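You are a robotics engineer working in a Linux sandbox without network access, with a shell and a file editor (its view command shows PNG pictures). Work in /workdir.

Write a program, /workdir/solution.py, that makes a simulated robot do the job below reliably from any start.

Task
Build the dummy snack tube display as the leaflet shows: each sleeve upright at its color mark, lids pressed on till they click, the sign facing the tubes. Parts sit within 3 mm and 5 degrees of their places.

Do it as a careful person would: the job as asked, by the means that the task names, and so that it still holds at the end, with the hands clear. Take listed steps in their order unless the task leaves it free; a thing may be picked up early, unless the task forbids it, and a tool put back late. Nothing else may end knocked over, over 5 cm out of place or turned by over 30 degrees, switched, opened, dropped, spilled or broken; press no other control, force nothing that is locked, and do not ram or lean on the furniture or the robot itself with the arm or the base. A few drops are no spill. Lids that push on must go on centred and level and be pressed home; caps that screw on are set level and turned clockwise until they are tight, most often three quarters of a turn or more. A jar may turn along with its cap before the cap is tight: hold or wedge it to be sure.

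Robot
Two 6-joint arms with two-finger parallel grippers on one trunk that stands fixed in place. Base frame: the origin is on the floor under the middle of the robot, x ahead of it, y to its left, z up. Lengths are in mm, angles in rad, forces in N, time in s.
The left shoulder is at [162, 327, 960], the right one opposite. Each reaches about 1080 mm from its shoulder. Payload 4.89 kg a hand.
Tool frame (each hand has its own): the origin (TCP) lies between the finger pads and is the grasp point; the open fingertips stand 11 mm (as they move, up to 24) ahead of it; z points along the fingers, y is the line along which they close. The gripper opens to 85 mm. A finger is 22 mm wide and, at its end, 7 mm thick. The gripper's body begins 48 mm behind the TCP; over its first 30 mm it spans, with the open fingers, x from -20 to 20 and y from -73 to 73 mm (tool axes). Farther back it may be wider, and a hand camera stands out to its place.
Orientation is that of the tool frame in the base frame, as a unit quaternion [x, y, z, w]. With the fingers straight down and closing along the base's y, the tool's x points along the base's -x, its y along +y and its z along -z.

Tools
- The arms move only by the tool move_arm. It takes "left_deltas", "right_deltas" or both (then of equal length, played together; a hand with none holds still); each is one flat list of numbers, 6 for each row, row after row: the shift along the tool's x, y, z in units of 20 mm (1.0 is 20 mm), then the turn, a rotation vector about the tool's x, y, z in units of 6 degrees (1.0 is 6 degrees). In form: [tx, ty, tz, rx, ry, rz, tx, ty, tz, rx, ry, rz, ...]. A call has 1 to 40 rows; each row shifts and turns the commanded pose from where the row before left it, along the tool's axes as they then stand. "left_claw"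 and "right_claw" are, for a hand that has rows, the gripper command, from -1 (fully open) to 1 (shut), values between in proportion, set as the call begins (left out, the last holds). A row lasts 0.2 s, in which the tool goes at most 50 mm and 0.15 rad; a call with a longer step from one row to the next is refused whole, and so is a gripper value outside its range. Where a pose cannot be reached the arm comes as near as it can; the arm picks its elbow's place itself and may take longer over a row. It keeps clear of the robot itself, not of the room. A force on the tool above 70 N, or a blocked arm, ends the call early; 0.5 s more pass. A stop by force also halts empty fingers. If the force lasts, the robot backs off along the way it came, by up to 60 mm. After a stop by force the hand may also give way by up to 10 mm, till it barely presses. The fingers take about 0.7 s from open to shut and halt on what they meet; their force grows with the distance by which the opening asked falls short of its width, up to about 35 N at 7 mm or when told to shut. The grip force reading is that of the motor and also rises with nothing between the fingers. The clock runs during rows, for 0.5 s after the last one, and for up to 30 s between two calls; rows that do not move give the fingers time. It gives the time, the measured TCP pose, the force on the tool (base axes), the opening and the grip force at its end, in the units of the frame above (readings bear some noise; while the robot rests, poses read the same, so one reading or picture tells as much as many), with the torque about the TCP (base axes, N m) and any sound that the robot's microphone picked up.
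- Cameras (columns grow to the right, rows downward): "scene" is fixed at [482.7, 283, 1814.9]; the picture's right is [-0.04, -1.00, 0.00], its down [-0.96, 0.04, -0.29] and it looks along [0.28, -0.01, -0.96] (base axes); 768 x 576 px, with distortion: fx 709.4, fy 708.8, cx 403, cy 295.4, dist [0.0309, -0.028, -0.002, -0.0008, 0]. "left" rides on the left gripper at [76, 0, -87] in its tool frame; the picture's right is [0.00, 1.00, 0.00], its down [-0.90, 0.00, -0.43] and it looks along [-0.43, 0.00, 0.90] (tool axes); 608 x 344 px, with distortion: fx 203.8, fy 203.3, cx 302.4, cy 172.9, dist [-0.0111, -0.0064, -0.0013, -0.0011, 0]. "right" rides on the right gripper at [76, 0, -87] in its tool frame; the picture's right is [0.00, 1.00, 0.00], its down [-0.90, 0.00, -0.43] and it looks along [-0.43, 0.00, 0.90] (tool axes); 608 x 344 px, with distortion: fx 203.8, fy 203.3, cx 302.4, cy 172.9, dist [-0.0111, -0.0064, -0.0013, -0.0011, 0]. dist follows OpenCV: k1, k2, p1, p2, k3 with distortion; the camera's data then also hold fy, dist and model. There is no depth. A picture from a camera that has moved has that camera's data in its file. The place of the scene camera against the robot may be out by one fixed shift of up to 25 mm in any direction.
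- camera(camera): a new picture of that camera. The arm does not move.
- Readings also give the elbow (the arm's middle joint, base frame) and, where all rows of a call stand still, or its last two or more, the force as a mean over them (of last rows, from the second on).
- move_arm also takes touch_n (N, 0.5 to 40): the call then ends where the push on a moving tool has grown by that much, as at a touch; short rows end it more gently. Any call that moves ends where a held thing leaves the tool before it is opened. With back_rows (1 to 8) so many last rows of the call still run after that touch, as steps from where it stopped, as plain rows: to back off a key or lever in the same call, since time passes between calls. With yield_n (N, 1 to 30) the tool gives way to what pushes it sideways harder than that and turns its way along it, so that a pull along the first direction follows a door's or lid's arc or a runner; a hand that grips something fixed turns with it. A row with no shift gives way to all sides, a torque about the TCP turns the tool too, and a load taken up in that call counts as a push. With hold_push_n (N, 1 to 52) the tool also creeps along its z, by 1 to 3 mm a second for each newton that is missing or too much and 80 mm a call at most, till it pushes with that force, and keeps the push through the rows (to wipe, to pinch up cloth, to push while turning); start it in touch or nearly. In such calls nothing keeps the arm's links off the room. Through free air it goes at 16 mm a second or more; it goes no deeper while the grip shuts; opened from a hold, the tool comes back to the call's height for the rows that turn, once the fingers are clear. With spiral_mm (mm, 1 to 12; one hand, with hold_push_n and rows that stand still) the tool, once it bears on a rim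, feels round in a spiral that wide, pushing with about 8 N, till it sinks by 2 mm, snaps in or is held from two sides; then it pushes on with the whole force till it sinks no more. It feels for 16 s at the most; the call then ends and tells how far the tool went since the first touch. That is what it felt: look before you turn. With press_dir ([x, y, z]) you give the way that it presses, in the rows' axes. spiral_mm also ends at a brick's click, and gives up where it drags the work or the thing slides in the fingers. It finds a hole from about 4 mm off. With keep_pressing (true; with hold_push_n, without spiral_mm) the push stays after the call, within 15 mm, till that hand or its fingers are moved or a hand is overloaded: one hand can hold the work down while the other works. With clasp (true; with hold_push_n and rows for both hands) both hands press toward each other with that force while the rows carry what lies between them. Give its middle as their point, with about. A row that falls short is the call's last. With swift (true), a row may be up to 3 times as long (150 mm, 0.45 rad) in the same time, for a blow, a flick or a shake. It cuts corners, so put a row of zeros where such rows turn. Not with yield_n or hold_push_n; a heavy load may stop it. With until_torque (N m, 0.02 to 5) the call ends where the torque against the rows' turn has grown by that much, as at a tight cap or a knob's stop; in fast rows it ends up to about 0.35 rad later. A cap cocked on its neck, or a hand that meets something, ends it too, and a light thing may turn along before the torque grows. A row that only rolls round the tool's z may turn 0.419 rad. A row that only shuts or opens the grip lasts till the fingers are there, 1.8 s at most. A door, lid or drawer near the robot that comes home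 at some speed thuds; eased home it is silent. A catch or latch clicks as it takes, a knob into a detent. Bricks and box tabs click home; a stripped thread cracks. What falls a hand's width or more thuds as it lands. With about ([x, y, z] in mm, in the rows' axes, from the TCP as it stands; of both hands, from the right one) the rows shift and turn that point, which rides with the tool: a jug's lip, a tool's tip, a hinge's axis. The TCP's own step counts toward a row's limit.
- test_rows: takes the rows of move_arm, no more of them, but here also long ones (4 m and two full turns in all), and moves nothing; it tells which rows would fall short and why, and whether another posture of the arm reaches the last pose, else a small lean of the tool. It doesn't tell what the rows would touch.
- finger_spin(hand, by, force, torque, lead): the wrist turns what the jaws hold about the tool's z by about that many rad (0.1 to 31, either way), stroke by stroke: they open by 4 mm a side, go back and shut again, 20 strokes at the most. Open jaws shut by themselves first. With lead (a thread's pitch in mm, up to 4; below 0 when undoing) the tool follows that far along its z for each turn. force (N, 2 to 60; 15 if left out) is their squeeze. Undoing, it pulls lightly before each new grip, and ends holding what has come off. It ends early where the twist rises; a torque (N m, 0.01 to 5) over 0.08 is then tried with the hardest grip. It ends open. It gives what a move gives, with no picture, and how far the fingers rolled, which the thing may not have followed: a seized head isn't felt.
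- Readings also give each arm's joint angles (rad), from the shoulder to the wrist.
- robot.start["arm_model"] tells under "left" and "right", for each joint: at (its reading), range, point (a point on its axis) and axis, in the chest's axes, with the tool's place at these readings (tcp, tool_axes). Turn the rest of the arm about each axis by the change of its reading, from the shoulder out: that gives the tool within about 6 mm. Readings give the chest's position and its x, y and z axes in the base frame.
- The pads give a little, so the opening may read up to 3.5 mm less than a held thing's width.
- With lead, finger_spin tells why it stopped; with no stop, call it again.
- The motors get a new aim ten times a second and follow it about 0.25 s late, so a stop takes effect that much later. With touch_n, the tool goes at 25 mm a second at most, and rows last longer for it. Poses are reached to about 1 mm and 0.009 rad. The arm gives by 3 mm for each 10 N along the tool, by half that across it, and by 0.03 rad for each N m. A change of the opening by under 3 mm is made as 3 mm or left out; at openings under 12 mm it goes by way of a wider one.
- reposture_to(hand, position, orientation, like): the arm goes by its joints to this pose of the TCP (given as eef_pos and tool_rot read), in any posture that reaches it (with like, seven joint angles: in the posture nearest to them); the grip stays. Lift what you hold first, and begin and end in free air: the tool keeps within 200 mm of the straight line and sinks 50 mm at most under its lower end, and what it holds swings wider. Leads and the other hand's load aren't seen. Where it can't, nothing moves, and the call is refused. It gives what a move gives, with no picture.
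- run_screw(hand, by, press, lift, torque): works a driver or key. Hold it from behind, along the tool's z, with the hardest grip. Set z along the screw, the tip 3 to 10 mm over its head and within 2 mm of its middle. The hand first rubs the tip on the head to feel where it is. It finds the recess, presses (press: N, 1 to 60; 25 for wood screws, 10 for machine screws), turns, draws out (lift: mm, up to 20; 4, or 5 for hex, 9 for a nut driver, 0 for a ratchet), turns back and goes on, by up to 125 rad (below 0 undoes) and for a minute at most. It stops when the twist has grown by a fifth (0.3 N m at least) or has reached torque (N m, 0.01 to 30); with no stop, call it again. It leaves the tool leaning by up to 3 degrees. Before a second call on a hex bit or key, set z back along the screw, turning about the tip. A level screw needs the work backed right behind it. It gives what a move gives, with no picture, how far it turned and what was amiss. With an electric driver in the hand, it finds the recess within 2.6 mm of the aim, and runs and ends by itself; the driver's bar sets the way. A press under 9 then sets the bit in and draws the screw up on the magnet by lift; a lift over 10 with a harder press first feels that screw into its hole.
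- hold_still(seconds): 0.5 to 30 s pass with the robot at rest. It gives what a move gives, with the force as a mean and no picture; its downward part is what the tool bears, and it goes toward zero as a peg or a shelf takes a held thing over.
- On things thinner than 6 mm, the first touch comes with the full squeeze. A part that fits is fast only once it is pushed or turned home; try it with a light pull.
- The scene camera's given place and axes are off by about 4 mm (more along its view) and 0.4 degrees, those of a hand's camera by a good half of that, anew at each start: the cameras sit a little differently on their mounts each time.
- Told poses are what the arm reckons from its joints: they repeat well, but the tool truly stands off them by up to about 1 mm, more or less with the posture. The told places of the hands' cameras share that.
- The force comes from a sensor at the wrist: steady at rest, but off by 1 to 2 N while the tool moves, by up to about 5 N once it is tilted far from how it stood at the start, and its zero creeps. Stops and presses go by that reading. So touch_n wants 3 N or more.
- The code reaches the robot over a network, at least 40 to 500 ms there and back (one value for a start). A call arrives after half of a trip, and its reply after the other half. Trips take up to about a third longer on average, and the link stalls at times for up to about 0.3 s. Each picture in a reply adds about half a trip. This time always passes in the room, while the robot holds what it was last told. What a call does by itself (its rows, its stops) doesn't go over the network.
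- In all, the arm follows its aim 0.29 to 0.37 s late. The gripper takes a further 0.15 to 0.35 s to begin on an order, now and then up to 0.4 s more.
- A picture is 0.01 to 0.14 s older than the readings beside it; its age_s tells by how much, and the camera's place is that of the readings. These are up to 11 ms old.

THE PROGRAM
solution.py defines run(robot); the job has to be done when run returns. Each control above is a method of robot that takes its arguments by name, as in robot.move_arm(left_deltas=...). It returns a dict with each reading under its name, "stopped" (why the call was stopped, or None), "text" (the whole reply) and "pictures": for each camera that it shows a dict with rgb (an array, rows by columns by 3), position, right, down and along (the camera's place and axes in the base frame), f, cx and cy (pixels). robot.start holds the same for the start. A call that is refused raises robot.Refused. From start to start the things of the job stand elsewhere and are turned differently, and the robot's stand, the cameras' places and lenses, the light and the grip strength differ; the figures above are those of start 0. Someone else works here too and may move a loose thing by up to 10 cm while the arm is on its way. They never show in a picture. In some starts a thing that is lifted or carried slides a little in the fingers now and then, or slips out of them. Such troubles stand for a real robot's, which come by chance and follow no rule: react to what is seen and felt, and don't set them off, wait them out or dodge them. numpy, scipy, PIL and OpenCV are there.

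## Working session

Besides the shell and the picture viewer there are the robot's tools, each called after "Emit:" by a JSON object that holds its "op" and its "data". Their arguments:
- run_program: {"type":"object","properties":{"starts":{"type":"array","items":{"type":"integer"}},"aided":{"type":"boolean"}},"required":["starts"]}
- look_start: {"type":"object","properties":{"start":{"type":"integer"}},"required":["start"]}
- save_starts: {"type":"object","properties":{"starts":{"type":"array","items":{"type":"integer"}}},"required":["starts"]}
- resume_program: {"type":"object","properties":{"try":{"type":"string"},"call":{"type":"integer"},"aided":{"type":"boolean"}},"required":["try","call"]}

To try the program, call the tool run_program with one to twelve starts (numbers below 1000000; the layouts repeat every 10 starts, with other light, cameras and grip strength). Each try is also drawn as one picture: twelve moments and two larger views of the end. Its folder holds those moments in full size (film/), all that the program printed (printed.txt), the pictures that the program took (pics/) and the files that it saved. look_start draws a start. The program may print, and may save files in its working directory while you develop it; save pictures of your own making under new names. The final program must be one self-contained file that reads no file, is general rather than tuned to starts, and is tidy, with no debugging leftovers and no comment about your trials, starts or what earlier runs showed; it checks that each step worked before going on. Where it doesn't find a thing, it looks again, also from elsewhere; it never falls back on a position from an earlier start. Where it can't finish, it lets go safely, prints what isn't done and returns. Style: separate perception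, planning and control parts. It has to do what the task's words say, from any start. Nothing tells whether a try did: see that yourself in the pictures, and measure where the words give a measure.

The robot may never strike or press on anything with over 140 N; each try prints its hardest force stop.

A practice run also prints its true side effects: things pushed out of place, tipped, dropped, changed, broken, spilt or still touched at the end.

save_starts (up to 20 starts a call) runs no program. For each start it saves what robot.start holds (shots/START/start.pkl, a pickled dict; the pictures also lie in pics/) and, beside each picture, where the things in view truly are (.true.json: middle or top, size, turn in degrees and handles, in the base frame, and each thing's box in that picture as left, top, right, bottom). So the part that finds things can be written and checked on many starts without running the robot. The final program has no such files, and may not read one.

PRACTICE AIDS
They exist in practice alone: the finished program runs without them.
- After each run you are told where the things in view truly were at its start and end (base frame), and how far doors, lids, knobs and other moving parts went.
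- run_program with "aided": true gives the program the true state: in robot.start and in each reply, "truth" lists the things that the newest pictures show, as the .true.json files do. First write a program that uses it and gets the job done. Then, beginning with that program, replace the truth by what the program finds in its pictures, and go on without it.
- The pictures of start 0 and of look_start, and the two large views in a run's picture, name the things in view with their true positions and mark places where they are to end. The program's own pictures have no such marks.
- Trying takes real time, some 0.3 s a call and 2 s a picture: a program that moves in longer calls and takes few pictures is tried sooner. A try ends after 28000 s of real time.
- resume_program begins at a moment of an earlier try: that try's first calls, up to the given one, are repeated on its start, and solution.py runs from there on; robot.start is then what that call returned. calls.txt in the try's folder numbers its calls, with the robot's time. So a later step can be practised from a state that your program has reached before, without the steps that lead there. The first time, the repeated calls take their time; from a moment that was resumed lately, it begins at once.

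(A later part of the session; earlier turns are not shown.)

```bash
cd /workdir; cat dev/p0_head.py; cat dev/dbg.py
```

```text
"""Builds the snack tube display: weights, cores, sleeves, lids, then the sign.

The file has five parts: the model of the things, perception, planning, control and the job.
Lengths are in mm, angles in rad, forces in N, places in the robot's base frame.
"""
import collections
import itertools
import math
from dataclasses import dataclass, field, replace
from functools import cached_property, partial

import cv2
import numpy as np
from scipy.sparse.csgraph import dijkstra
from scipy.spatial.distance import cdist
from scipy.spatial.transform import Rotation

# ======================================================================================
# The things
# ======================================================================================

UP = np.array([0.0, 0.0, 1.0])
NOMINAL_TABLE_Z = 740.0
COLORS = ("green", "pink", "blue")

# The stand's x runs along it and its y from the marks to the slot. The sign is printed on its -y face.
BOXES = {"stand": (270.0, 120.0, 23.0), "sign": (200.0, 3.0, 180.0), "rest": (120.0, 56.0, 21.0),
         "leaflet": (420.0, 4.0, 297.0)}
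STAND_HALF, STAND_HEIGHT = (135.0, 60.0), 23.0
POCKET_X, POCKET_Y, POCKET_DEPTH = (-87.0, 0.0, 87.0), -14.0, 5.0
MARK_HALF, MARK_Y = (26.0, 6.5), -53.5
SLOT_HALF, SLOT_Y, SLOT_DEPTH = (101.0, 1.9), 46.05, 17.0
SIGN_HALF, SIGN_HEIGHT, SIGN_STRIPE = 100.0, 180.0, 6.0
REST_HALF, REST_HEIGHT, REST_FLOOR = (60.0, 28.0), 21.0, 5.0
LEAFLET_LEAN = math.radians(30)

DISC_HEIGHT, KNOB_RADIUS, KNOB_TOP_RADIUS = 9.5, 11.0, 9.4
CORE_TOP_RADIUS, CORE_TAPER, CORE_BORE = 21.8, 2.5, 11.5
SLEEVE_BORE, SLEEVE_BAND = 24.3, 6.5


@dataclass(frozen=True)
class Shape:
    """A round part: its size, where and how hard it is gripped, and how it joins the display."""
    radius: float
    height: float
    grip_width: float
    tip_height: float       # of the fingertips over the part's foot
    squeeze: float          # how far the opening asked falls short of the width
    seat: float             # of its foot over the pocket's floor, once it is home
    entry: float            # the same, where it first meets what it goes on


SHAPES = {
    "weight": Shape(27.0, 29.0, 22.0, 12.0, 22.0, 0.0, POCKET_DEPTH),
    "core": Shape(24.0, 82.5, 48.0, 52.0, 20.0, DISC_HEIGHT, 29.0),
    "sleeve": Shape(27.0, 86.0, 54.0, 56.0, 3.0, DISC_HEIGHT, DISC_HEIGHT + 82.5),
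    "lid": Shape(29.35, 14.5, 59.0, 2.0, 7.0, DISC_HEIGHT + 74.0, DISC_HEIGHT + 86.0),
}
DISC = Shape(27.0, DISC_HEIGHT, 54.0, -3.0, 20.0, 0.0, 0.0)      # by which an overturned weight is gripped
FALLEN_TILTS = {"weight": (2.27, np.pi), "core": (np.pi / 2,), "sleeve": (np.pi / 2,), "lid": ()}


def wrap(angle):
    return (angle + np.pi) % (2 * np.pi) - np.pi


def unit(v):
    return v / np.maximum(np.linalg.norm(v, axis=-1, keepdims=True), 1e-9)


def heading(angle):
    return np.array([math.cos(angle), math.sin(angle), 0.0])


def turn_z(angle):
    c, s = math.cos(angle), math.sin(angle)
    return np.array([[c, -s, 0.0], [s, c, 0.0], [0.0, 0.0, 1.0]])


def turn(vector):
    return Rotation.from_rotvec(vector).as_matrix()


@dataclass(frozen=True, eq=False)
class Frame:
    """A place and its axes (the columns of R)."""
    p: np.ndarray
    R: np.ndarray = field(default_factory=lambda: np.eye(3))

    def __matmul__(self, other):
        axes = self.R @ other.R     # squared up, as rounding errors would grow from fit to fit
        return Frame(self.p + self.R @ other.p, 1.5 * axes - 0.5 * axes @ axes.T @ axes)

    def inverse(self):
        return Frame(-self.R.T @ self.p, self.R.T)

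    def to_world(self, points):
        return np.asarray(points, float) @ self.R.T + self.p

    def to_local(self, points):
        return (np.asarray(points, float) - self.p) @ self.R

    def shifted(self, by):
        return Frame(self.p + by, self.R)

    def turned(self, vector, about):
        """Turned by a rotation vector in the base's axes about a point."""
        spin = turn(vector)
        return Frame(about + spin @ (self.p - about), spin @ self.R)

    def carry(self, balls):
        """Balls (x, y, z, radius) given in this frame, in the base's."""
        return np.c_[self.to_world(balls[:, :3]), balls[:, 3]]

    @property
    def yaw(self):
        return math.atan2(self.R[1, 0], self.R[0, 0])

    @property
    def tilt(self):
        return math.acos(np.clip(self.R[2, 2], -1, 1))


ORIGIN = Frame(np.zeros(3))


def angle_between(a, b):
    return Rotation.from_matrix(a.R.T @ b.R).magnitude()


def standing(x, y, z, yaw=0.0):
    return Frame(np.array([x, y, z], float), turn_z(yaw))


def upside_down(height):
    """The frame of a thing of this height, turned over in its place, in its own."""
    return Frame(height * UP, np.diag([1.0, -1.0, -1.0]))


def axes_along(directions):
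    """Axes with these z and a level x."""
    z = unit(directions)
    x = unit(np.cross(z, UP) + [1e-7, 0, 0])
    return np.stack([x, np.cross(z, x), z], -1)


def grid(*axes):
    return np.stack(np.meshgrid(*axes, indexing="ij"), -1).reshape(-1, len(axes)).astype(float)


HAND_CAMERA = Frame(np.array([75.7, 0.0, -87.0]), turn([0, -0.4453, 0]) @ turn_z(np.pi / 2))    # in the tool frame


def fingertip_reach(opening):
    """How far the fingertips stand ahead of the TCP; they swing on a parallel linkage."""
    return math.sqrt(57.5 ** 2 - (opening / 2 - 5.7) ** 2) - 33.0


def hand_balls(opening):
    """The hand as balls (x, y, z, radius) in the tool frame."""
    half, tip = opening / 2, fingertip_reach(opening)
    balls = []
    for side in (-1, 1):
        for x in (-7.0, 0.0, 7.0):
            balls += [(x, side * (half + 3.7), tip - back, 4.0) for back in (4, 11, 18, 26)]
        balls += [(x, side * (half + 7.5), tip - 16, 4.5) for x in (-6.0, 6.0)]
        for x in (-6.0, 6.0):
            balls += [(x, side * (half + 8), tip - 27, 7.5), (x, side * (half + 10), tip - 40, 9.5),
                      (x, side * (half + 22), tip - 51, 9.5)]
        for share in (0.3, 0.65, 1.0):
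            z = (tip - 51) * (1 - share) - 84 * share
            balls += [(x, side * ((half + 22) * (1 - share) + 52 * share), z, 12.0) for x in (-8.0, 8.0)]
        balls += [(x, side * (half + 7), tip - 45, 7.5) for x in (-12.0, 12.0)]
        balls += [(x, side * (half / 2 + 10), (tip - 105) / 2, 9.0) for x in (-11.0, 11.0)]
        balls += [(x, side * 10, -62.0, 13.0) for x in (-8.0, 8.0)] + [(0.0, side * 22, -82.0, 22.0)]
    balls += [(0.0, 0.0, -105.0, 41.0), (0.0, 0.0, -140.0, 46.0)]
    balls += [(82.0, 0.0, -97.0, 22.0), (55.0, 0.0, -112.0, 12.0)]
    balls += [(-48.0, y, z, 22.0) for y in (-15.0, 15.0) for z in (-112.0, -132.0)]
    return np.array(balls)


@dataclass(eq=False)
class Thing:
    """Something on the table. Its frame's origin is the middle of its foot."""
    kind: str
    frame: Frame
    error: float = 30.0     # how well its place is known
    sure: bool = True       # false while it may have been moved or have fallen
    votes: np.ndarray = field(default_factory=lambda: np.zeros(len(COLORS)))

    @property
    def color(self):
        """A sleeve's colour, once enough of its side has been seen."""
        return COLORS[self.votes.argmax()] if self.votes.max() > 5 + 0.7 * self.votes.sum() else None

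    @property
    def upright(self):
        return self.frame.tilt < 0.1

    @property
    def half(self):
        """Half of its size along its own axes."""
        if self.kind in SHAPES:
            shape = SHAPES[self.kind]
            return np.array([shape.radius, shape.radius, shape.height / 2])
        return np.array(BOXES[self.kind]) / 2

    @property
    def centre(self):
        return self.frame.to_world(self.half[2] * UP)

    def surface(self):
        """Points that span its hull."""
        if self.kind in SHAPES:
            angles = np.arange(20) * np.pi / 10
            ring = np.stack([np.cos(angles), np.sin(angles), 0 * angles], 1)
            levels = [(self.half[0], 0.0), (self.half[0], 2 * self.half[2])]
            if self.kind == "weight":
                levels[1:] = [(self.half[0], DISC_HEIGHT), (KNOB_RADIUS, 2 * self.half[2])]
            return self.frame.to_world(np.vstack([radius * ring + z * UP for radius, z in levels]))
        shares = np.linspace(-1, 1, 7)
        return self.frame.to_world(grid(shares, (-1, 1), shares + 1) * self.half)

    def distance(self, points):
        """How far points lie outside of it."""
        local = self.frame.to_local(points)
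        if self.kind not in SHAPES:
            gaps = [np.abs(local - self.half[2] * UP) - self.half]
        else:
            across, pieces = np.hypot(local[..., 0], local[..., 1]), [(self.half[0], self.half[2])]
            if self.kind == "weight":
                pieces = [(self.half[0], DISC_HEIGHT / 2), (KNOB_RADIUS, self.half[2])]
            gaps = [np.stack([across - radius, np.abs(local[..., 2] - half) - half], -1) for radius, half in pieces]
        return np.minimum.reduce([np.linalg.norm(np.maximum(gap, 0), axis=-1) + np.minimum(gap.max(-1), 0)
                                  for gap in gaps])


def resting(kind, place, yaw=0.0, tilt=0.0):
    """The frame of a thing that rests with its middle over a place, its top tilted toward its +y."""
    thing = Thing(kind, Frame(np.zeros(3), turn_z(yaw) @ turn([-tilt, 0, 0])))
    return thing.frame.shifted(place - np.r_[thing.centre[:2], thing.surface()[:, 2].min()])


# ---------------------------------------------------------------- dev only
import pickle, time, builtins, sys, traceback
np.set_printoptions(precision=1, suppress=True, linewidth=220)
_trace = open('trace.txt', 'w')
def print(*a, **k):
    builtins.print('!!', *a, file=_trace, flush=True); builtins.print(*a)
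def dbg(*a):
    builtins.print(*a, file=_trace, flush=True)
class D:
    log = []; job = None; truth = []; t0 = time.process_time()
def _caller():
    names = [f.name for f in traceback.extract_stack()[:-2] if hasattr(Job, f.name) and f.name not in ('run', 'look', 'look_from_above', 'go', 'travel')]
    return '/'.join(names[-2:])
_call0 = Hand._call
def _call(h, rows, **options):
    out = _call0(h, rows, **options); r = h.rig.readings
    o = ' '.join(f"{k.split('_')[0] if 'claw' not in k else 'open'}={round((1 - v) * 42.5) if 'claw' in k else v}" for k, v in options.items() if k != 'press_dir')
    extra = [l for l in r['text'].split('\n') if not l.startswith(('left_', 'right_', 'chest', 'time_s', 'left joints', 'right joints', 'stopped'))]
    e = Rotation.from_matrix(h.frame.R @ h.aim.R.T).as_rotvec() * 1000
    dbg(f" . {r['time_s']} {_caller()} {h.name[0]} n{len(rows)} {o} p{h.frame.p} e{h.frame.p - h.aim.p} r{e.round(0).astype(int)} F{np.array(h._reading('contact_force'))} {('T%s' % (np.array(h._reading('torque'))*100).astype(int)) if 'sign' in _caller() else ''} w{h.opening}", 'TOUCH' if 'as much as' in (out or '') else (out or '')[:150], extra or '')
    return out
Hand._call = _call
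def _picture(rig, camera):
    reply = rig.robot.camera(camera=camera); p = dict(reply['pictures'][camera]); D.truth = reply.get('truth') or []
    p['rgb'] = cv2.imencode('.jpg' if D.jpg else '.png', np.asarray(p['rgb']), [cv2.IMWRITE_JPEG_QUALITY, 97] if D.jpg else [cv2.IMWRITE_PNG_COMPRESSION, 1])[1]
    D.log.append(dict(tag=_caller(), cam=camera, pic=p, truth=D.truth, world=pickle.dumps(_plain(D.job.world)), readings={k: v for k, v in rig.readings.items() if k not in ('pictures', 'text', 'truth', 'arm_model')}))
    dbg(f" # {len(D.log) - 1} {camera} {_caller()} cpu {time.process_time() - D.t0:.0f}")
    for t in D.truth:
        key = t['name']; c = np.array(t['centre'], float)
        if key == 'display sign' and 'sign' in _caller() and (st := [s for s in D.truth if s['name'] == 'display stand']):
            q = standing(*st[0]['centre'], np.radians(st[0]['yaw'])).to_local(c) - [0, SLOT_Y, 85]
            if np.abs(q).max() < 50: dbg('   true sign in slot', q, 'tilt', t['tilt'])
        if t.get('tilt', 0) > 8 and key != 'leaflet': dbg('   TILTED', key, c, t['tilt'])
    return reply['pictures'][camera]
D.jpg = False
Rig.picture = _picture
def _plain(o):
    if isinstance(o, (list, tuple)): return [_plain(v) for v in o]
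    if isinstance(o, dict): return {k: _plain(v) for k, v in o.items()}
    if isinstance(o, (World, Thing, Frame, Calibration, Arm, Grasp)): return dict({k: _plain(v) for k, v in vars(o).items()}, _type=type(o).__name__, _id=id(o))
    return o
NAMES = {'weight': 'weight', 'core': 'core', 'sleeve': 'sleeve', 'lid': 'lid', 'sign': 'display sign', 'stand': 'stand', 'rest': 'rest'}
def terr(kind, centre):
    c = [t for t in D.truth if t['name'].endswith(NAMES.get(kind, '?'))]
    if not c: return ''
    t = min(c, key=lambda t: np.linalg.norm(np.array(t['centre']) - centre))
    return f"err{centre - np.array(t['centre'])} tilt {t.get('tilt')}"
def _wrap(cls, name, show):
    f = getattr(cls, name)
    def g(*a, **k):
        t = time.process_time(); out = f(*a, **k); s = show(out, *a, **k)
        if s: dbg(f"   {name} {s}" + (f" ({time.process_time() - t:.0f}s)" if time.process_time() - t > 2 else ''))
        return out
    setattr(cls, name, g)
def _things(w): return ' '.join(f"{t.kind[:2]}{(t.color or '')[:1]}({t.centre[0]:.0f},{t.centre[1]:.0f}{'' if t.upright else ',t%.0f' % np.degrees(t.frame.tilt)})" for t in w.things())
_wrap(World, 'survey', lambda o, w, *a, **k: ('' if w.is_complete() else 'LACKING ') + (_things(w) if D.__dict__.get('last') != (n := len(w.things())) else '') + (setattr(D, 'last', len(w.things())) or ''))
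_wrap(World, 'measure', lambda o, w, v, p, **k: (f"{p.kind} {p.centre} {o} e{p.error:.1f} {terr(p.kind, p.centre)}" if o is False or sys._getframe(2).f_code.co_name == 'take' else ''))
_wrap(World, 'measure_stand', lambda o, w, *a: f"{o} {w.stand.frame.p} {np.degrees(w.stand.frame.yaw):.2f} {terr('stand', w.stand.centre)}")
_wrap(World, 'calibrate_hand', lambda o, w, n, v: f"{o} n{len(v)} z{w.table_z:.1f} {w.cameras[n].correction.p}")
_wrap(World, 'read_marks', lambda o, *a: str(o))
_held0 = World.measure_held
def _held(w, v, tool):
    g = w.grip; o = _held0(w, v, tool)
    dbg(f"   measure_held {o} " + ('same' if w.grip is g else f"SLID {w.grip.p - g.p} {np.degrees(angle_between(w.grip, g)):.1f}") + ' ' + terr(w.held.kind, w.held.centre))
    return o
World.measure_held = _held
_wrap(World, 'measure_placed', lambda o, w, v, p, i: f"{o} {w.stand.frame.to_local(p.frame.p)} {terr(p.kind, p.centre)}")
_wrap(World, 'locate', lambda o, w, p, v: f"{o} n{len(v)} {p.kind} {p.color or ''} {p.centre} tilt {np.degrees(p.frame.tilt):.0f} {terr(p.kind, p.centre)}")
_wrap(World, 'register', lambda o, w, v, s: f"{o} {v.frame.p - v.told.p}")
_wrap(World, 'sign_lean', lambda o, w: f"{o:.1f} foot {w.slot().to_local(w.sign.frame.p)}")
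_wrap(World, 'measure_sign', lambda o, w, v: f"{o} {w.sign.centre} yaw {np.degrees(w.sign.frame.yaw):.1f} tilt {np.degrees(w.sign.frame.tilt):.1f} {terr('sign', w.sign.centre)}")
_take0 = Job.take
def _take(job, hand, move):
    dbg(f"== {hand.name} {move.thing.kind} {move.thing.color or ''} {move.thing.centre} yaw/lean {np.degrees(tool_pose(move.pick)[3:5])} to {move.hover.p} {np.degrees(tool_pose(move.hover)[3:5])} cost {move.cost:.0f}")
    return _take0(job, hand, move)
Job.take = _take
def _restore(o, memo):
    if isinstance(o, list): return [_restore(v, memo) for v in o]
    if isinstance(o, dict) and '_type' in o:
        if o['_id'] in memo: return memo[o['_id']]
        x = memo[o['_id']] = object.__new__(globals()[o['_type']])
        for k, v in o.items():
            if k[0] != '_': object.__setattr__(x, k, _restore(v, memo))
        return x
    if isinstance(o, dict): return {k: _restore(v, memo) for k, v in o.items()}
    return o
D.calls = 0; D.steps = []
class Counting:
    def __init__(s, robot): s._r = robot; s.start = robot.start; s.Refused = robot.Refused
    def __getattr__(s, n):
        f = getattr(s._r, n)
        def g(**k):
            D.calls += 1
            return f(**k)
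        return g
_next0 = Job.next_step
def _next(job):
    out = _next0(job)
    state = dict(world=job.world, job={k: v for k, v in vars(job).items() if k not in ('rig', 'world', 'hand', 'helper')}, main=job.hand.name, snaps=job.rig.snaps,
                 hands=[{k: v for k, v in vars(h).items() if k != 'rig'} for h in job.rig.hands], readings={k: v for k, v in job.rig.readings.items() if k not in ('pictures', 'truth')})
    D.steps.append((D.calls, out and out[0], pickle.dumps(_plain(state)))); dbg(f"--- step {len(D.steps) - 1} call {D.calls}: {out and out[0]}")
    return out
Job.next_step = _next
RESUME = None
def _job(robot):
    if not RESUME: return Job(robot)
    D.calls = RESUME[0]; s = _restore(pickle.loads(RESUME[2]), {})
    job, rig = object.__new__(Job), object.__new__(Rig); rig.robot, rig.readings, rig.hands, rig.snaps = robot, s['readings'], [], s.get('snaps', s['job']['snaps_before'])
    for v in s['hands']:
        h = object.__new__(Hand); vars(h).update(v, rig=rig); rig.hands.append(h)
    _R = Rig; globals()['Rig'] = lambda r: rig; Job.__init__(job, robot); globals()['Rig'] = _R
    for k, v in vars(World()).items(): vars(s['world']).setdefault(k, v)
    vars(job).update(s['job'], world=s['world']); job.hand, job.helper = sorted(rig.hands, key=lambda h: h.name != s['main'])
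    return job
def run(robot):
    D.job = _job(Counting(robot))
    try:
        D.job.run()
    except Exception:
        print(traceback.format_exc())
    finally:
        pickle.dump(D.log, open('log.pkl', 'wb')); pickle.dump(D.steps, open('steps.pkl', 'wb'))
        builtins.print(f"t={D.job.rig.readings['time_s']:.0f} cpu={time.process_time() - D.t0:.0f} pics={len(D.log)}")
```

```bash
cd /workdir; cat dev/p1_world.py
```

```text
def small_motion(values):
    return Frame(np.array(values[:3], float), turn(values[3:6]))


def refit(sightings, frame, pivot, spread, reaches=(4.0, 2.5, 1.5, 1.5)):
    """Fits a thing's frame to its edges. Returns the frame and the fit.

    The spread tells how far it may shift along and turn about the pivot's axes, and the glow.
    """
    free = np.flatnonzero(spread)

    def placed(values):
        full = np.zeros(7)
        full[free] = values
        return pivot @ small_motion(full) @ pivot.inverse() @ frame, full[6]

    def model(values):
        moved, glow = placed(values)
        return [(sighting.view.frame.inverse() @ moved, glow) for sighting in sightings]

    fit = adjust(sightings, model, np.array(spread, float)[free], reaches)
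    return placed(fit.values)[0], fit


def rate(view, kind, frame, depth):
    """How well a thing with this frame suits the picture, and the share of its outline that is in sight."""
    edges, share = edge_scores(view, kind, frame.p[None], frame.R, depth)
    return edges[0] * math.sqrt(color_scores(view, kind, frame.p[None], frame.R, depth, glare=True)[0]), share[0]


def facing_pixels(view, frame, points, normals, depth, least_cosine=0.08):
    """The pixels of those of a thing's points that are in sight and face the camera."""
    local = view.frame.to_local(frame.to_world(points))
    facing = (unit(frame.to_local(view.frame.p) - points) * normals).sum(-1) > least_cosine
    return view.lens(local[view.unhidden(local, depth) & facing])


def color_counts(view, frame, points, normals, depth):
    """How many of those show each of the sleeves' colours."""
    pixels = facing_pixels(view, frame, points, normals, depth)
    return np.array([view.at(view.colors[name], pixels).sum() for name in COLORS], float)


def side_colors(view, sleeve, depth, heights=(20, 35, 50, 65, 75)):
    normals = np.array([heading(angle) for angle in np.arange(36) * np.pi / 18 for _ in heights])
    points = SHAPES["sleeve"].radius * normals + np.outer(np.tile(heights, 36), UP)
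    return color_counts(view, sleeve.frame, points, normals, depth)


def band_evidence(view, sleeve, depth):
    """How many more points show the sleeve's colour at its top than at its foot, where the silver band is."""
    top = SHAPES["sleeve"].height
    return side_colors(view, sleeve, depth, (top - 2.5, top - 4)).max() - side_colors(view, sleeve, depth, (2.5, 4)).max()


FOUND = 0.6         # the least score of a thing that is found anew
FAINT = 0.35        # the same, where nothing better is found
STILL_THERE = 0.42  # the least score of a thing that is seen where it is expected
PART_HEIGHT = 86.0  # no part stands taller on the table


class World:
    """What is known of the table, kept up to date from the pictures."""

    def __init__(self):
        self.table_z = NOMINAL_TABLE_Z
        self.cameras = {"scene": Calibration(30.0), "left": Calibration(2.5), "right": Calibration(2.5)}
        self.stand = self.leaflet = self.rest = self.sign = None
        self.stand_home = None          # the stand's frame as measured from many sides
        self.marks = None               # the colour at each pocket
        self.loose = []                 # the parts that are not yet in the display
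        self.stacks = ([], [], [])      # the parts at each pocket, from the bottom up
        self.held = self.holder = self.grip = None      # a thing, the hand's name, its frame in the tool's
        self.last_seen = None           # the place of the thing that was last missed
        self.fell_from = 0.0            # the height of its top over the table
        self.ruled_out = []             # (kind, place) of what looked like a part and was none
        self.trodden = []               # places on which things have stood: the table spans them

    def things(self, without=()):
        every = [self.stand, self.leaflet, self.rest, self.sign, *self.loose, *itertools.chain(*self.stacks)]
        return [thing for thing in every if thing and thing is not self.held and thing not in without]

    def lacking(self, kind):
        """How many parts of a kind are unaccounted for."""
        return 3 - sum(thing.kind == kind for thing in itertools.chain(self.loose, *self.stacks))

    def is_complete(self):
        return self.stand and self.sign and not any(self.lacking(kind) for kind in SHAPES)

    def headroom(self):
        """The height over the table below which there may be something that is not where it is thought to be."""
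        if not (self.sign and self.sign.sure):
            return SIGN_HEIGHT + 40
        if self.marks is None or self.is_complete() and all(part.sure for part in self.loose):
            return PART_HEIGHT + 18
        return max(PART_HEIGHT + STAND_HEIGHT, self.fell_from) + 15

    def open_pockets(self, kind):
        """Those at which a part of this kind comes next."""
        return [index for index, stack in enumerate(self.stacks) if len(stack) == list(SHAPES).index(kind)]

    def pocket(self, index):
        """The middle of a pocket's floor."""
        return self.stand.frame.to_world([POCKET_X[index], POCKET_Y, STAND_HEIGHT - POCKET_DEPTH])

    def seat(self, index, kind):
        """Where the foot of the next part at a pocket belongs: centred on the part that is there."""
        stack = self.stacks[index]
        middle = stack[-1].frame.p if stack else self.pocket(index)
        return np.r_[middle[:2], self.pocket(index)[2] + SHAPES[kind].seat]

    def slot(self):
        """The frame of the sign once it is home."""
        return self.stand.frame @ Frame(np.array([0.0, SLOT_Y, STAND_HEIGHT - SLOT_DEPTH]))

    def ground(self, step, near=None, within=750.0):
        """A grid of points on the table's plane, or on the stand where that is."""
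        if self.stand is None:
            return grid(np.arange(350, 1200, step), np.arange(-1150, 1150, step), [self.table_z])
        offsets = grid(*[np.arange(-within, within, step)] * 2, [0])
        return self.ground_under((self.stand.frame.p if near is None else near)
                                 + offsets[np.linalg.norm(offsets, axis=1) < within])

    def ground_under(self, points, inset=0.0):
        """The points of the table, or of the stand's top, under these."""
        below = points * [1, 1, 0] + self.table_z * UP
        return below + np.multiply.outer(self.stand.distance(below + STAND_HEIGHT / 2 * UP) < -inset, STAND_HEIGHT * UP)

    def stands_free(self, part):
        """Whether a part stands upright on the table."""
        return part.frame.tilt < 0.01 and abs(part.frame.p[2] - self.table_z) < 1.5

    def move_stand(self, frame):
        """The parts in the display go along."""
        change = frame @ self.stand.frame.inverse()
        for thing in [self.stand, *itertools.chain(*self.stacks)]:
            thing.frame = change @ thing.frame

    def take_up(self, thing, holder, grip):
        self.held, self.holder, self.grip = thing, holder, grip

    def let_go(self):
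        """Takes note that the held thing is out of the fingers, and returns it."""
        thing = self.held
        self.held = self.holder = self.grip = None
        return thing

    def doubt(self, thing):
        """Takes note that a thing may have been moved, or have fallen from where it was."""
        thing.sure, self.last_seen = False, thing.centre
        self.fell_from = thing.surface()[:, 2].max() - self.table_z

    def stack(self, part, index):
        part.sure = True
        self.loose.remove(part)
        self.stacks[index].append(part)

    def unstack(self, index):
        self.loose.append(self.stacks[index].pop())
        self.doubt(self.loose[-1])

    # ---- finding what is not known

    def survey(self, view, least=FOUND):
        """Looks for all that is unaccounted for."""
        if self.stand is None:
            self.stand = self._find_one(view, "stand", self.ground(8.0))
            if self.stand is None:
                return
        if self.leaflet is None:
            self.leaflet = self._find_one(view, "leaflet", self.ground(12.0, within=600.0), LEAFLET_LEAN)
        if self.rest is None and self.sign is None:
            ground = self.ground(7.0)
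            self.rest = self._find_one(view, "rest", ground[ground[:, 2] < self.table_z + 1], least=0.55)
            self.sign = self.rest and Thing("sign", self.rest.frame.shifted(REST_FLOOR * UP), self.rest.error)
        self._find_parts(view, least)

    def _find_one(self, view, kind, ground, tilt=0.0, least=0.65):
        found = find(view, kind, ground, view.depth_of(self.things()), tilt, 3)
        return Thing(kind, found[0][1], view.error(found[0][1].p)) if found and found[0][0] > least else None

    def _find_parts(self, view, least):
        """Once the work has begun, parts may have fallen over, and what is found wants a closer look."""
        begun, depth, ground = self.marks is not None, view.depth_of(self.things()), self.ground(4.0)
        ground = ground[view.error(ground) < view.calibration.slack + 4.5]
        found = [(score, Thing(kind, frame, view.error(frame.p) + 1, not begun)) for kind in SHAPES if self.lacking(kind)
                 for tilt in (0.0,) + begun * FALLEN_TILTS[kind]
                 for score, frame in find(view, kind, ground, depth, tilt, self.lacking(kind) + 4)]
        for score, part in sorted(found, key=lambda pair: -pair[0]):
            crowded = any(thing.distance(part.centre) < 6 for thing in self.things())
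            ruled_out = any(kind == part.kind and np.linalg.norm(place - part.centre) < 40 for kind, place in self.ruled_out)
            if score > least and self.lacking(part.kind) and not crowded and not ruled_out:
                self.loose.append(part)
                self.measure(view, part)
                if not begun:
                    self.trodden.append(part.frame.p)

    def locate(self, part, views):
        """Finds how a doubted part lies, near where it was. If it is not there, it is unaccounted for."""
        kind, shape = part.kind, SHAPES[part.kind]
        stacked = [other for other in itertools.chain(*self.stacks) if other.kind != kind]
        depths = [view.depth_of(self.things([part, *stacked])) for view in views]
        tries = []
        for rough in self._rough_frames(part, views, depths):
            for frame in (rough, rough @ upside_down(shape.height))[:1 + (shape.height > 40)]:
                guess = Thing(kind, frame, 1.0)
                guess.frame = refit([Sighting(view, kind, depth) for view, depth in zip(views, depths)], frame,
                                    Frame(guess.centre, frame.R), [3, 3, 3, 0.1, 0.1, 0, 0.3], (3.0, 2.0, 1.5, 1.5))[0]
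                tries.append((self._credit(guess, views, depths), guess))
        score, guess = max(tries, key=lambda pair: pair[0])
        if score < STILL_THERE:
            self.loose.remove(part)
            self.ruled_out.append((kind, part.centre))
            return False
        part.frame, part.error, part.sure, part.votes = self._settled(guess), 1.0, True, guess.votes
        self.ruled_out.clear()
        for index in self.open_pockets(kind):
            if self.is_seated(part, index):
                part.frame = Frame(np.r_[part.frame.p[:2], self.seat(index, kind)[2]])
                self.stack(part, index)
        return True

    def is_seated(self, part, index):
        """Whether a part is home at a pocket. A weight on its pocket's rim is only a little off."""
        most_tilt, most_off = (0.05, 2.2) if part.kind == "weight" else (0.1, 3.5)
        return (part.frame.tilt < most_tilt and np.linalg.norm(part.frame.p - self.seat(index, part.kind)) < most_off
                and (part.kind != "sleeve" or part.color == self.marks[index]))

    def _rough_frames(self, part, views, depths):
        """Frames that suit the views: bred from ways to rest on the ground or a seat, and from any pose at all."""
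        kind, ground = part.kind, self.ground(4.0, part.centre, 135.0)
        groups = [[frame for view, depth in zip(views, depths) for _, frame in find(view, kind, ground, depth, tilt, 2)]
                  for tilt in (0.0,) + FALLEN_TILTS[kind]]
        groups += [[Frame(self.seat(index, kind)) for index in self.open_pockets(kind)]]
        for group in filter(None, groups):
            yield swarm(views, depths, kind, np.array([Thing(kind, frame).centre for frame in group]),
                        np.array([frame.R[:, 2] for frame in group]))
        random = np.random.default_rng(0)
        centres = np.r_[part.centre[:2], self.table_z] + random.uniform((-90, -90, 8), (90, 90, 160), (30000, 3))
        yield swarm(views, depths, kind, centres, random.normal(size=centres.shape))

    def _credit(self, guess, views, depths):
        """How well a guess at a part suits the views; nothing if it can't be so."""
        if guess.kind == "lid" and guess.frame.tilt > np.pi / 2:
            guess.frame = guess.frame @ upside_down(SHAPES["lid"].height)
        points = guess.surface()
        sunk = (np.maximum(self.ground_under(points, 4.0)[:, 2] - POCKET_DEPTH, self.table_z) - points[:, 2]).max()
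        if sunk > 3 or any(other.kind == guess.kind and other.sure and other.distance(guess.centre) < 3
                           for other in self.things()):
            return 0.0
        scores = sorted(rate(view, guess.kind, guess.frame, depth)[0] for view, depth in zip(views, depths))
        score = np.average(scores, weights=np.minimum(np.arange(len(scores)) + 0.5, 1))
        if guess.kind == "sleeve":
            guess.votes = sum(side_colors(view, guess, depth) for view, depth in zip(views, depths))
            band = sum(band_evidence(view, guess, depth) for view, depth in zip(views, depths))
            return score + 0.15 * math.tanh(band / 30) if guess.color else 0.0
        return score

    def _settled(self, part):
        """A part's frame, set right on the ground if it all but rests there."""
        frame = Frame(part.frame.p, axes_along(part.frame.R[:, 2]))
        for tilt in (0.0, np.pi / 2, np.pi):
            rested = resting(part.kind, self.ground_under(part.centre), frame.yaw, tilt)
            if abs(frame.tilt - tilt) < 0.07 and abs(Thing(part.kind, rested).centre[2] - part.centre[2]) < 2.5:
                return rested
        return frame

    # ---- following what is known

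    def measure(self, view, part, least_share=0.45):
        """Fits a resting part anew. Tells whether it is there, or None if too little of it is in sight."""
        depth, error = view.depth_of(self.things([part])), view.error(part.frame.p)
        if rate(view, part.kind, part.frame, depth)[1] < least_share:
            return None
        slack = 1.5 * max(min(part.error, 5.0), min(error, 5.0)) + 1
        pixels = slack * view.focal[0] / np.linalg.norm(part.centre - view.frame.p)
        frame, fit = refit([Sighting(view, part.kind, depth)], part.frame, Frame(part.centre),
                           [slack, slack, 0, 0, 0, 0 if part.upright else 0.1, 0.3], (np.clip(pixels, 3, 7), 2.5, 1.5, 1.5))
        score, share = rate(view, part.kind, frame, depth)
        if score < STILL_THERE and (fit.match < 0.55 or error > 1.5):
            return False if share > 0.75 and score < 0.25 and fit.match < 0.45 else None
        if error <= part.error + 0.3 or np.linalg.norm(frame.p - part.frame.p) > slack:
            part.frame, part.error = frame, error
        if part.kind == "sleeve":
            part.votes = part.votes + side_colors(view, part, depth)
        return True

    def review(self, view):
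        """Checks the loose parts that are well in sight, doubting those that are gone. Returns those seen."""
        seen = []
        for part in self.loose:
            near = part is not self.held and part.sure and view.error(part.frame.p) < view.calibration.slack + 4
            there = self.measure(view, part) if near else None
            if there:
                seen.append(part)
            elif there is False:
                self.doubt(part)
        return seen

    def measure_stand(self, view, also=()):
        """Fits the stand anew in a hand's view. Tells whether it is seen.

        Unless the picture clearly shows that it has moved, it is taken to be near its home.
        """
        depth, home = view.depth_of(self.things() + list(also)), self.stand_home
        if home:
            frame, fit = self._fit_stand(view, depth, home, [1.2, 1.2, 0.5, 0, 0, 0.005])
            moved = np.abs(Thing("stand", frame).surface() - Thing("stand", home).surface()).max()
            if fit.count > 25 and fit.match > (0.45 if moved < 2 else 0.7):
                self.move_stand(frame)
                self.stand_home = frame if moved > 3 else home
            if fit.count <= 25 or fit.match > 0.45:
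                return True
        places = grid(*[np.arange(-130, 131, 8.0)] * 2, [0]) + self.stand.frame.p
        roughs = [self.stand.frame] + [frame for _, frame in find(view, "stand", places, depth, 0.0, 2)]
        frame, fit = max((self._fit_stand(view, depth, rough, [3, 3, 1 if home else 4, 0, 0, 0.02]) for rough in roughs),
                         key=lambda pair: pair[1].match * (pair[1].count > 40))
        if fit.count <= 40 or fit.match < 0.7:
            return False
        self.move_stand(frame)
        self.stand_home = home and frame
        return True

    @staticmethod
    def _fit_stand(view, depth, rough, slack):
        return refit([Sighting(view, "stand", depth)], rough, rough, slack + [0.3], (6.0, 3.0, 2.0, 1.5, 1.5))

    def register(self, view, slack):
        """Corrects the place of a view's camera by the stand. Tells whether that is seen well enough."""
        rough, depth = view.frame, view.depth_of(self.things() + [self.held] * bool(self.held))
        fit = adjust([Sighting(view, "stand", depth)],
                     lambda values: [((rough @ small_motion(values)).inverse() @ self.stand.frame, values[6])],
                     [slack] * 3 + [0.005] * 3 + [0.3], (4.0, 3.0, 2.0, 1.5))
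        if fit.match > 0.45:
            view.frame = rough @ small_motion(fit.values)
        return fit.match > 0.45

    def calibrate_hand(self, name, views):
        """Fits the stand, the table's height and the true place of a hand's camera to several views."""
        stand = self.stand.frame
        sightings = [Sighting(view, "stand", view.depth_of(self.things())) for view in views]

        def placed(values):
            return Frame(stand.p + values[:3], turn_z(values[3]) @ stand.R)

        def model(values):
            frame, correction = placed(values), small_motion(values[4:10])
            return [((view.told @ correction @ small_motion(own)).inverse() @ frame, own[6])
                    for view, own in zip(views, values[10:].reshape(-1, 7))]

        each_view = [0.2, 0.2, 0.2, 0.0007, 0.0007, 0.0007, 0.4]
        fit = adjust(sightings, model, [6, 6, 6, 0.03, 3, 3, 3, 0.006, 0.006, 0.006] + each_view * len(views),
                     (9.0, 6.0, 3.0, 2.0, 1.5, 1.5))
        if fit.match < 0.87:
            return False
        self.cameras[name] = Calibration(0.0, small_motion(fit.values[4:10]))
        self.move_stand(placed(fit.values))
        self.stand_home, self.table_z = self.stand.frame, self.stand.frame.p[2]
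        for view in views:
            view.frame, view.calibration = view.told @ self.cameras[name].correction, self.cameras[name]
        return True

    def align_scene(self, view, stand_as_seen):
        """Corrects the scene camera, and all that it has found, by the stand's true place."""
        shift = self.stand.frame.p - stand_as_seen
        for thing in self.things([self.stand]):
            thing.frame, thing.error = thing.frame.shifted(shift), 4.0
        rough = view.frame = view.frame.shifted(shift)
        self.register(view, 15.0)
        self.cameras["scene"] = view.calibration = Calibration(2.0, view.told.inverse() @ view.frame)
        for thing, tilt in [(self.leaflet, LEAFLET_LEAN), (self.rest, 0.0)] + [(part, 0.0) for part in self.loose]:
            if thing:
                ray = rough.to_local(thing.centre) @ view.frame.R.T
                place = view.frame.p + ray * (thing.centre[2] - view.frame.p[2]) / ray[2]
                thing.frame = resting(thing.kind, np.r_[place[:2], self.table_z], thing.frame.yaw, tilt)
        if self.rest:
            self.sign.frame = self.rest.frame.shifted(REST_FLOOR * UP)
        self.trodden = [thing.frame.p for thing in self.things()]

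    def read_marks(self, views):
        counts = np.zeros((3, len(COLORS)))
        for view in views:
            depth = view.depth_of(self.things())
            for index, x in enumerate(POCKET_X):
                points = grid(x + np.linspace(-20, 20, 5), MARK_Y + np.array([-2, 2]), [STAND_HEIGHT])
                counts[index] += color_counts(view, self.stand.frame, points, UP, depth)
        order = max(itertools.permutations(range(3)), key=lambda order: counts[range(3), order].sum())
        if (counts[range(3), order] > 5).sum() >= 2:
            self.marks = [COLORS[index] for index in order]
        return self.marks

    def measure_held(self, view, tool):
        """Sees whether the held thing has slid or turned between the pads, and how. Tells whether it is seen.

        A slide is believed only if it suits the picture clearly better, a turn the more so, above all a lid's.
        """
        kind, before = self.held.kind, tool @ self.grip
        depth = view.depth_of(self.things() if kind == "sign" else [])
        pads = tool @ Frame(np.array([0.0, 0.0, 8.0]))
        slack = np.array([2, 0.3, 2, 0.004, 0.025, 0] if kind in SHAPES else [3, 0.8, 3, 0.003, 0.025, 0.003])

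        def fitted(frame, shares, doubt):
            sighting = Sighting(view, kind, depth, self.stand, aloft=True)
            frame, fit = refit([sighting], frame, pads, [*slack * shares, 0.3], (2.5, 2.0, 1.5, 1.5))
            return fit.match - doubt - (1.2 if kind == "lid" else 0.3) * angle_between(frame, before), fit.match, frame

        def slid(angle):
            tipped = before.turned(angle * tool.R[:, 1], pads.p)
            places = tipped.p + grid(np.arange(-15, 16, 1.5), [0], np.arange(-9, 25, 1.5)) @ tool.R.T
            return Frame(places[edge_scores(view, kind, places, tipped.R, depth, aloft=True)[0].argmax()], tipped.R)

        tries = [unmoved := fitted(before, [0.2, 1, 0.2, 1, 0.15, 1], 0.0)]
        if unmoved[1] < 0.8:
            tries += [fitted(frame, [1, 1, 1, 1, 0.1, 1], 0.05) for frame in (before, slid(0.0))]
            tries += [fitted(slid(angle), 1, 0.1) for angle in np.radians(np.arange(-33, 34, 3 if kind in SHAPES else 1.5))]
        _, match, frame = best = max(tries, key=lambda fit: fit[0])
        if match > 0.28 and best is not unmoved:
            self.grip = tool.inverse() @ frame
        self.held.frame = tool @ self.grip
        return match > 0.28

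    def measure_placed(self, view, part, index):
        """Fits a part that has just been let go at a pocket. Tells whether it is seen in its place.

        Glare may wash out most of a weight's edges against the white stand.
        """
        depth = view.depth_of([thing for thing in self.things([part])
                               if np.linalg.norm((thing.frame.p - part.frame.p)[:2]) > 20])
        slack, least = (0.4, 0.15) if part.kind == "weight" else (1.5, 0.3)
        frame, fit = refit([Sighting(view, part.kind, depth)], part.frame, Frame(part.centre),
                           [slack, slack, slack / 2, 0, 0, 0, 0.3], (3.5, 2.0, 1.5, 1.5))
        part.frame = frame
        return (min(edge_scores(view, part.kind, frame.p[None], frame.R, depth)[0][0], fit.match) > least
                and np.linalg.norm(frame.p - self.pocket(index) - SHAPES[part.kind].seat * UP) < 4.0)

    def measure_sign(self, views):
        """Fits the upright sign to some views, turning its frame round if it faces the other way."""
        sign = self.sign
        depths = [view.depth_of(self.things([sign])) for view in views]
        points = grid(np.linspace(-85, 85, 8), [0], np.linspace(30, 170, 6))
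        pinkness = 0.0
        for view, depth, side in [(*pair, side) for pair in zip(views, depths) for side in (-1, 1)]:
            pixels = facing_pixels(view, sign.frame, points, np.array([0, side, 0]), depth, 0.2)
            pinkness -= side * (view.at(view.colors["pink"], pixels).sum() - 0.25 * len(pixels))
        frame = sign.frame if pinkness >= 0 else sign.frame @ standing(0, 0, 0, np.pi)
        sightings = [Sighting(view, "sign", depth, self.stand) for view, depth in zip(views, depths)]
        slack = sign.error + 2
        reaches = (12.0, 8.0, 5.0, 3.0, 2.0, 1.5) if slack > 4 else (4.0, 2.5, 1.5)
        tries = [refit(sightings, frame.turned(lean * frame.R[:, 0], frame.p), frame,
                       [slack, slack, slack / 4, 0.04, slack / 400, slack / 150, 0], reaches)
                 for lean in (0.0, 0.018, -0.018, 0.036, -0.036, 0.054, -0.054)]
        frame, fit = max(tries, key=lambda pair: pair[1].match)
        if abs(pinkness) < 4 or fit.match < 0.35 or fit.count < 60:
            return False
        sign.frame, sign.error, sign.sure = frame, 1.0, True
        return True

    def sign_is_gone(self, view):
        """Whether a view shows that the sign is no longer where it was measured."""
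        sighting, frame = Sighting(view, "sign", view.depth_of(self.things([self.sign])), self.stand), self.sign.frame
        fit = refit([sighting], frame, frame, [1.5, 1.5, 0.5, 0.005, 0.002, 0.005, 0.3], (4.0, 2.0, 1.5))[1]
        return fit.count > 30 and fit.match < 0.5

    def sign_is_in_slot(self):
        ends = np.array([[-SIGN_HALF, 0, 0], [SIGN_HALF, 0, 0]])
        return (np.abs(self.slot().to_local(self.sign.frame.to_world(ends)) - ends) < (4.5, 5.0, 6.0)).all()

    def sign_lean(self):
        """How far the middle of the sign in its slot is off toward the stand's back."""
        return self.slot().to_local(self.sign.frame.to_world(SIGN_HEIGHT * UP))[1] / 2
```

```bash
cd /workdir; ls; ls runs 2>/dev/null | tail -20; cat solution.py | head -70
```

```text
dev
pics
runs
shots
solution.py
start0
tmp
021_start38
021_start39
022_start32
023_start32
024_start37
025_start38
026_start40
026_start41
026_start42
026_start43
026_start44
026_start45
026_start46
026_start47
026_start48
026_start49
027_start48
028_start48
029_start48
030_start46
def run(robot):
    H = 'right' if robot.start['right_width'] < 80 else 'left'
    def call(op=None, n=1, move=0.0):
        k = {H + '_deltas': [0, 0, move, 0, 0, 0] * n}
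        if op is not None: k[H + '_claw'] = 1 - op / 42.5
        r = robot.move_arm(**k); call.r = r
        h = [l for l in r['text'].split('\n') if 'heard' in l]
        return f"{r[H + '_width']}/{r[H + '_gripper_force']}" + ('!' + r['stopped'][30:60] if r['stopped'] else '') + (str(h) if h else '')
    for o, n in [(53.5, 5), (53, 8), (52.5, 14), (52, 25), (51.5, 20), (51, 10)]:
        out = []
        for i in range(n):
            call(o + 4, 3); out.append(call(o, 3))
            if call.r[H + '_width'] > 54.5 or '!' in out[-1]: print(o, ' '.join(out), 'DENT'); return
        print(o, ' '.join(sorted({x.split('/')[0] for x in out})), '|', ' '.join(x.split('/')[1] for x in out))
```

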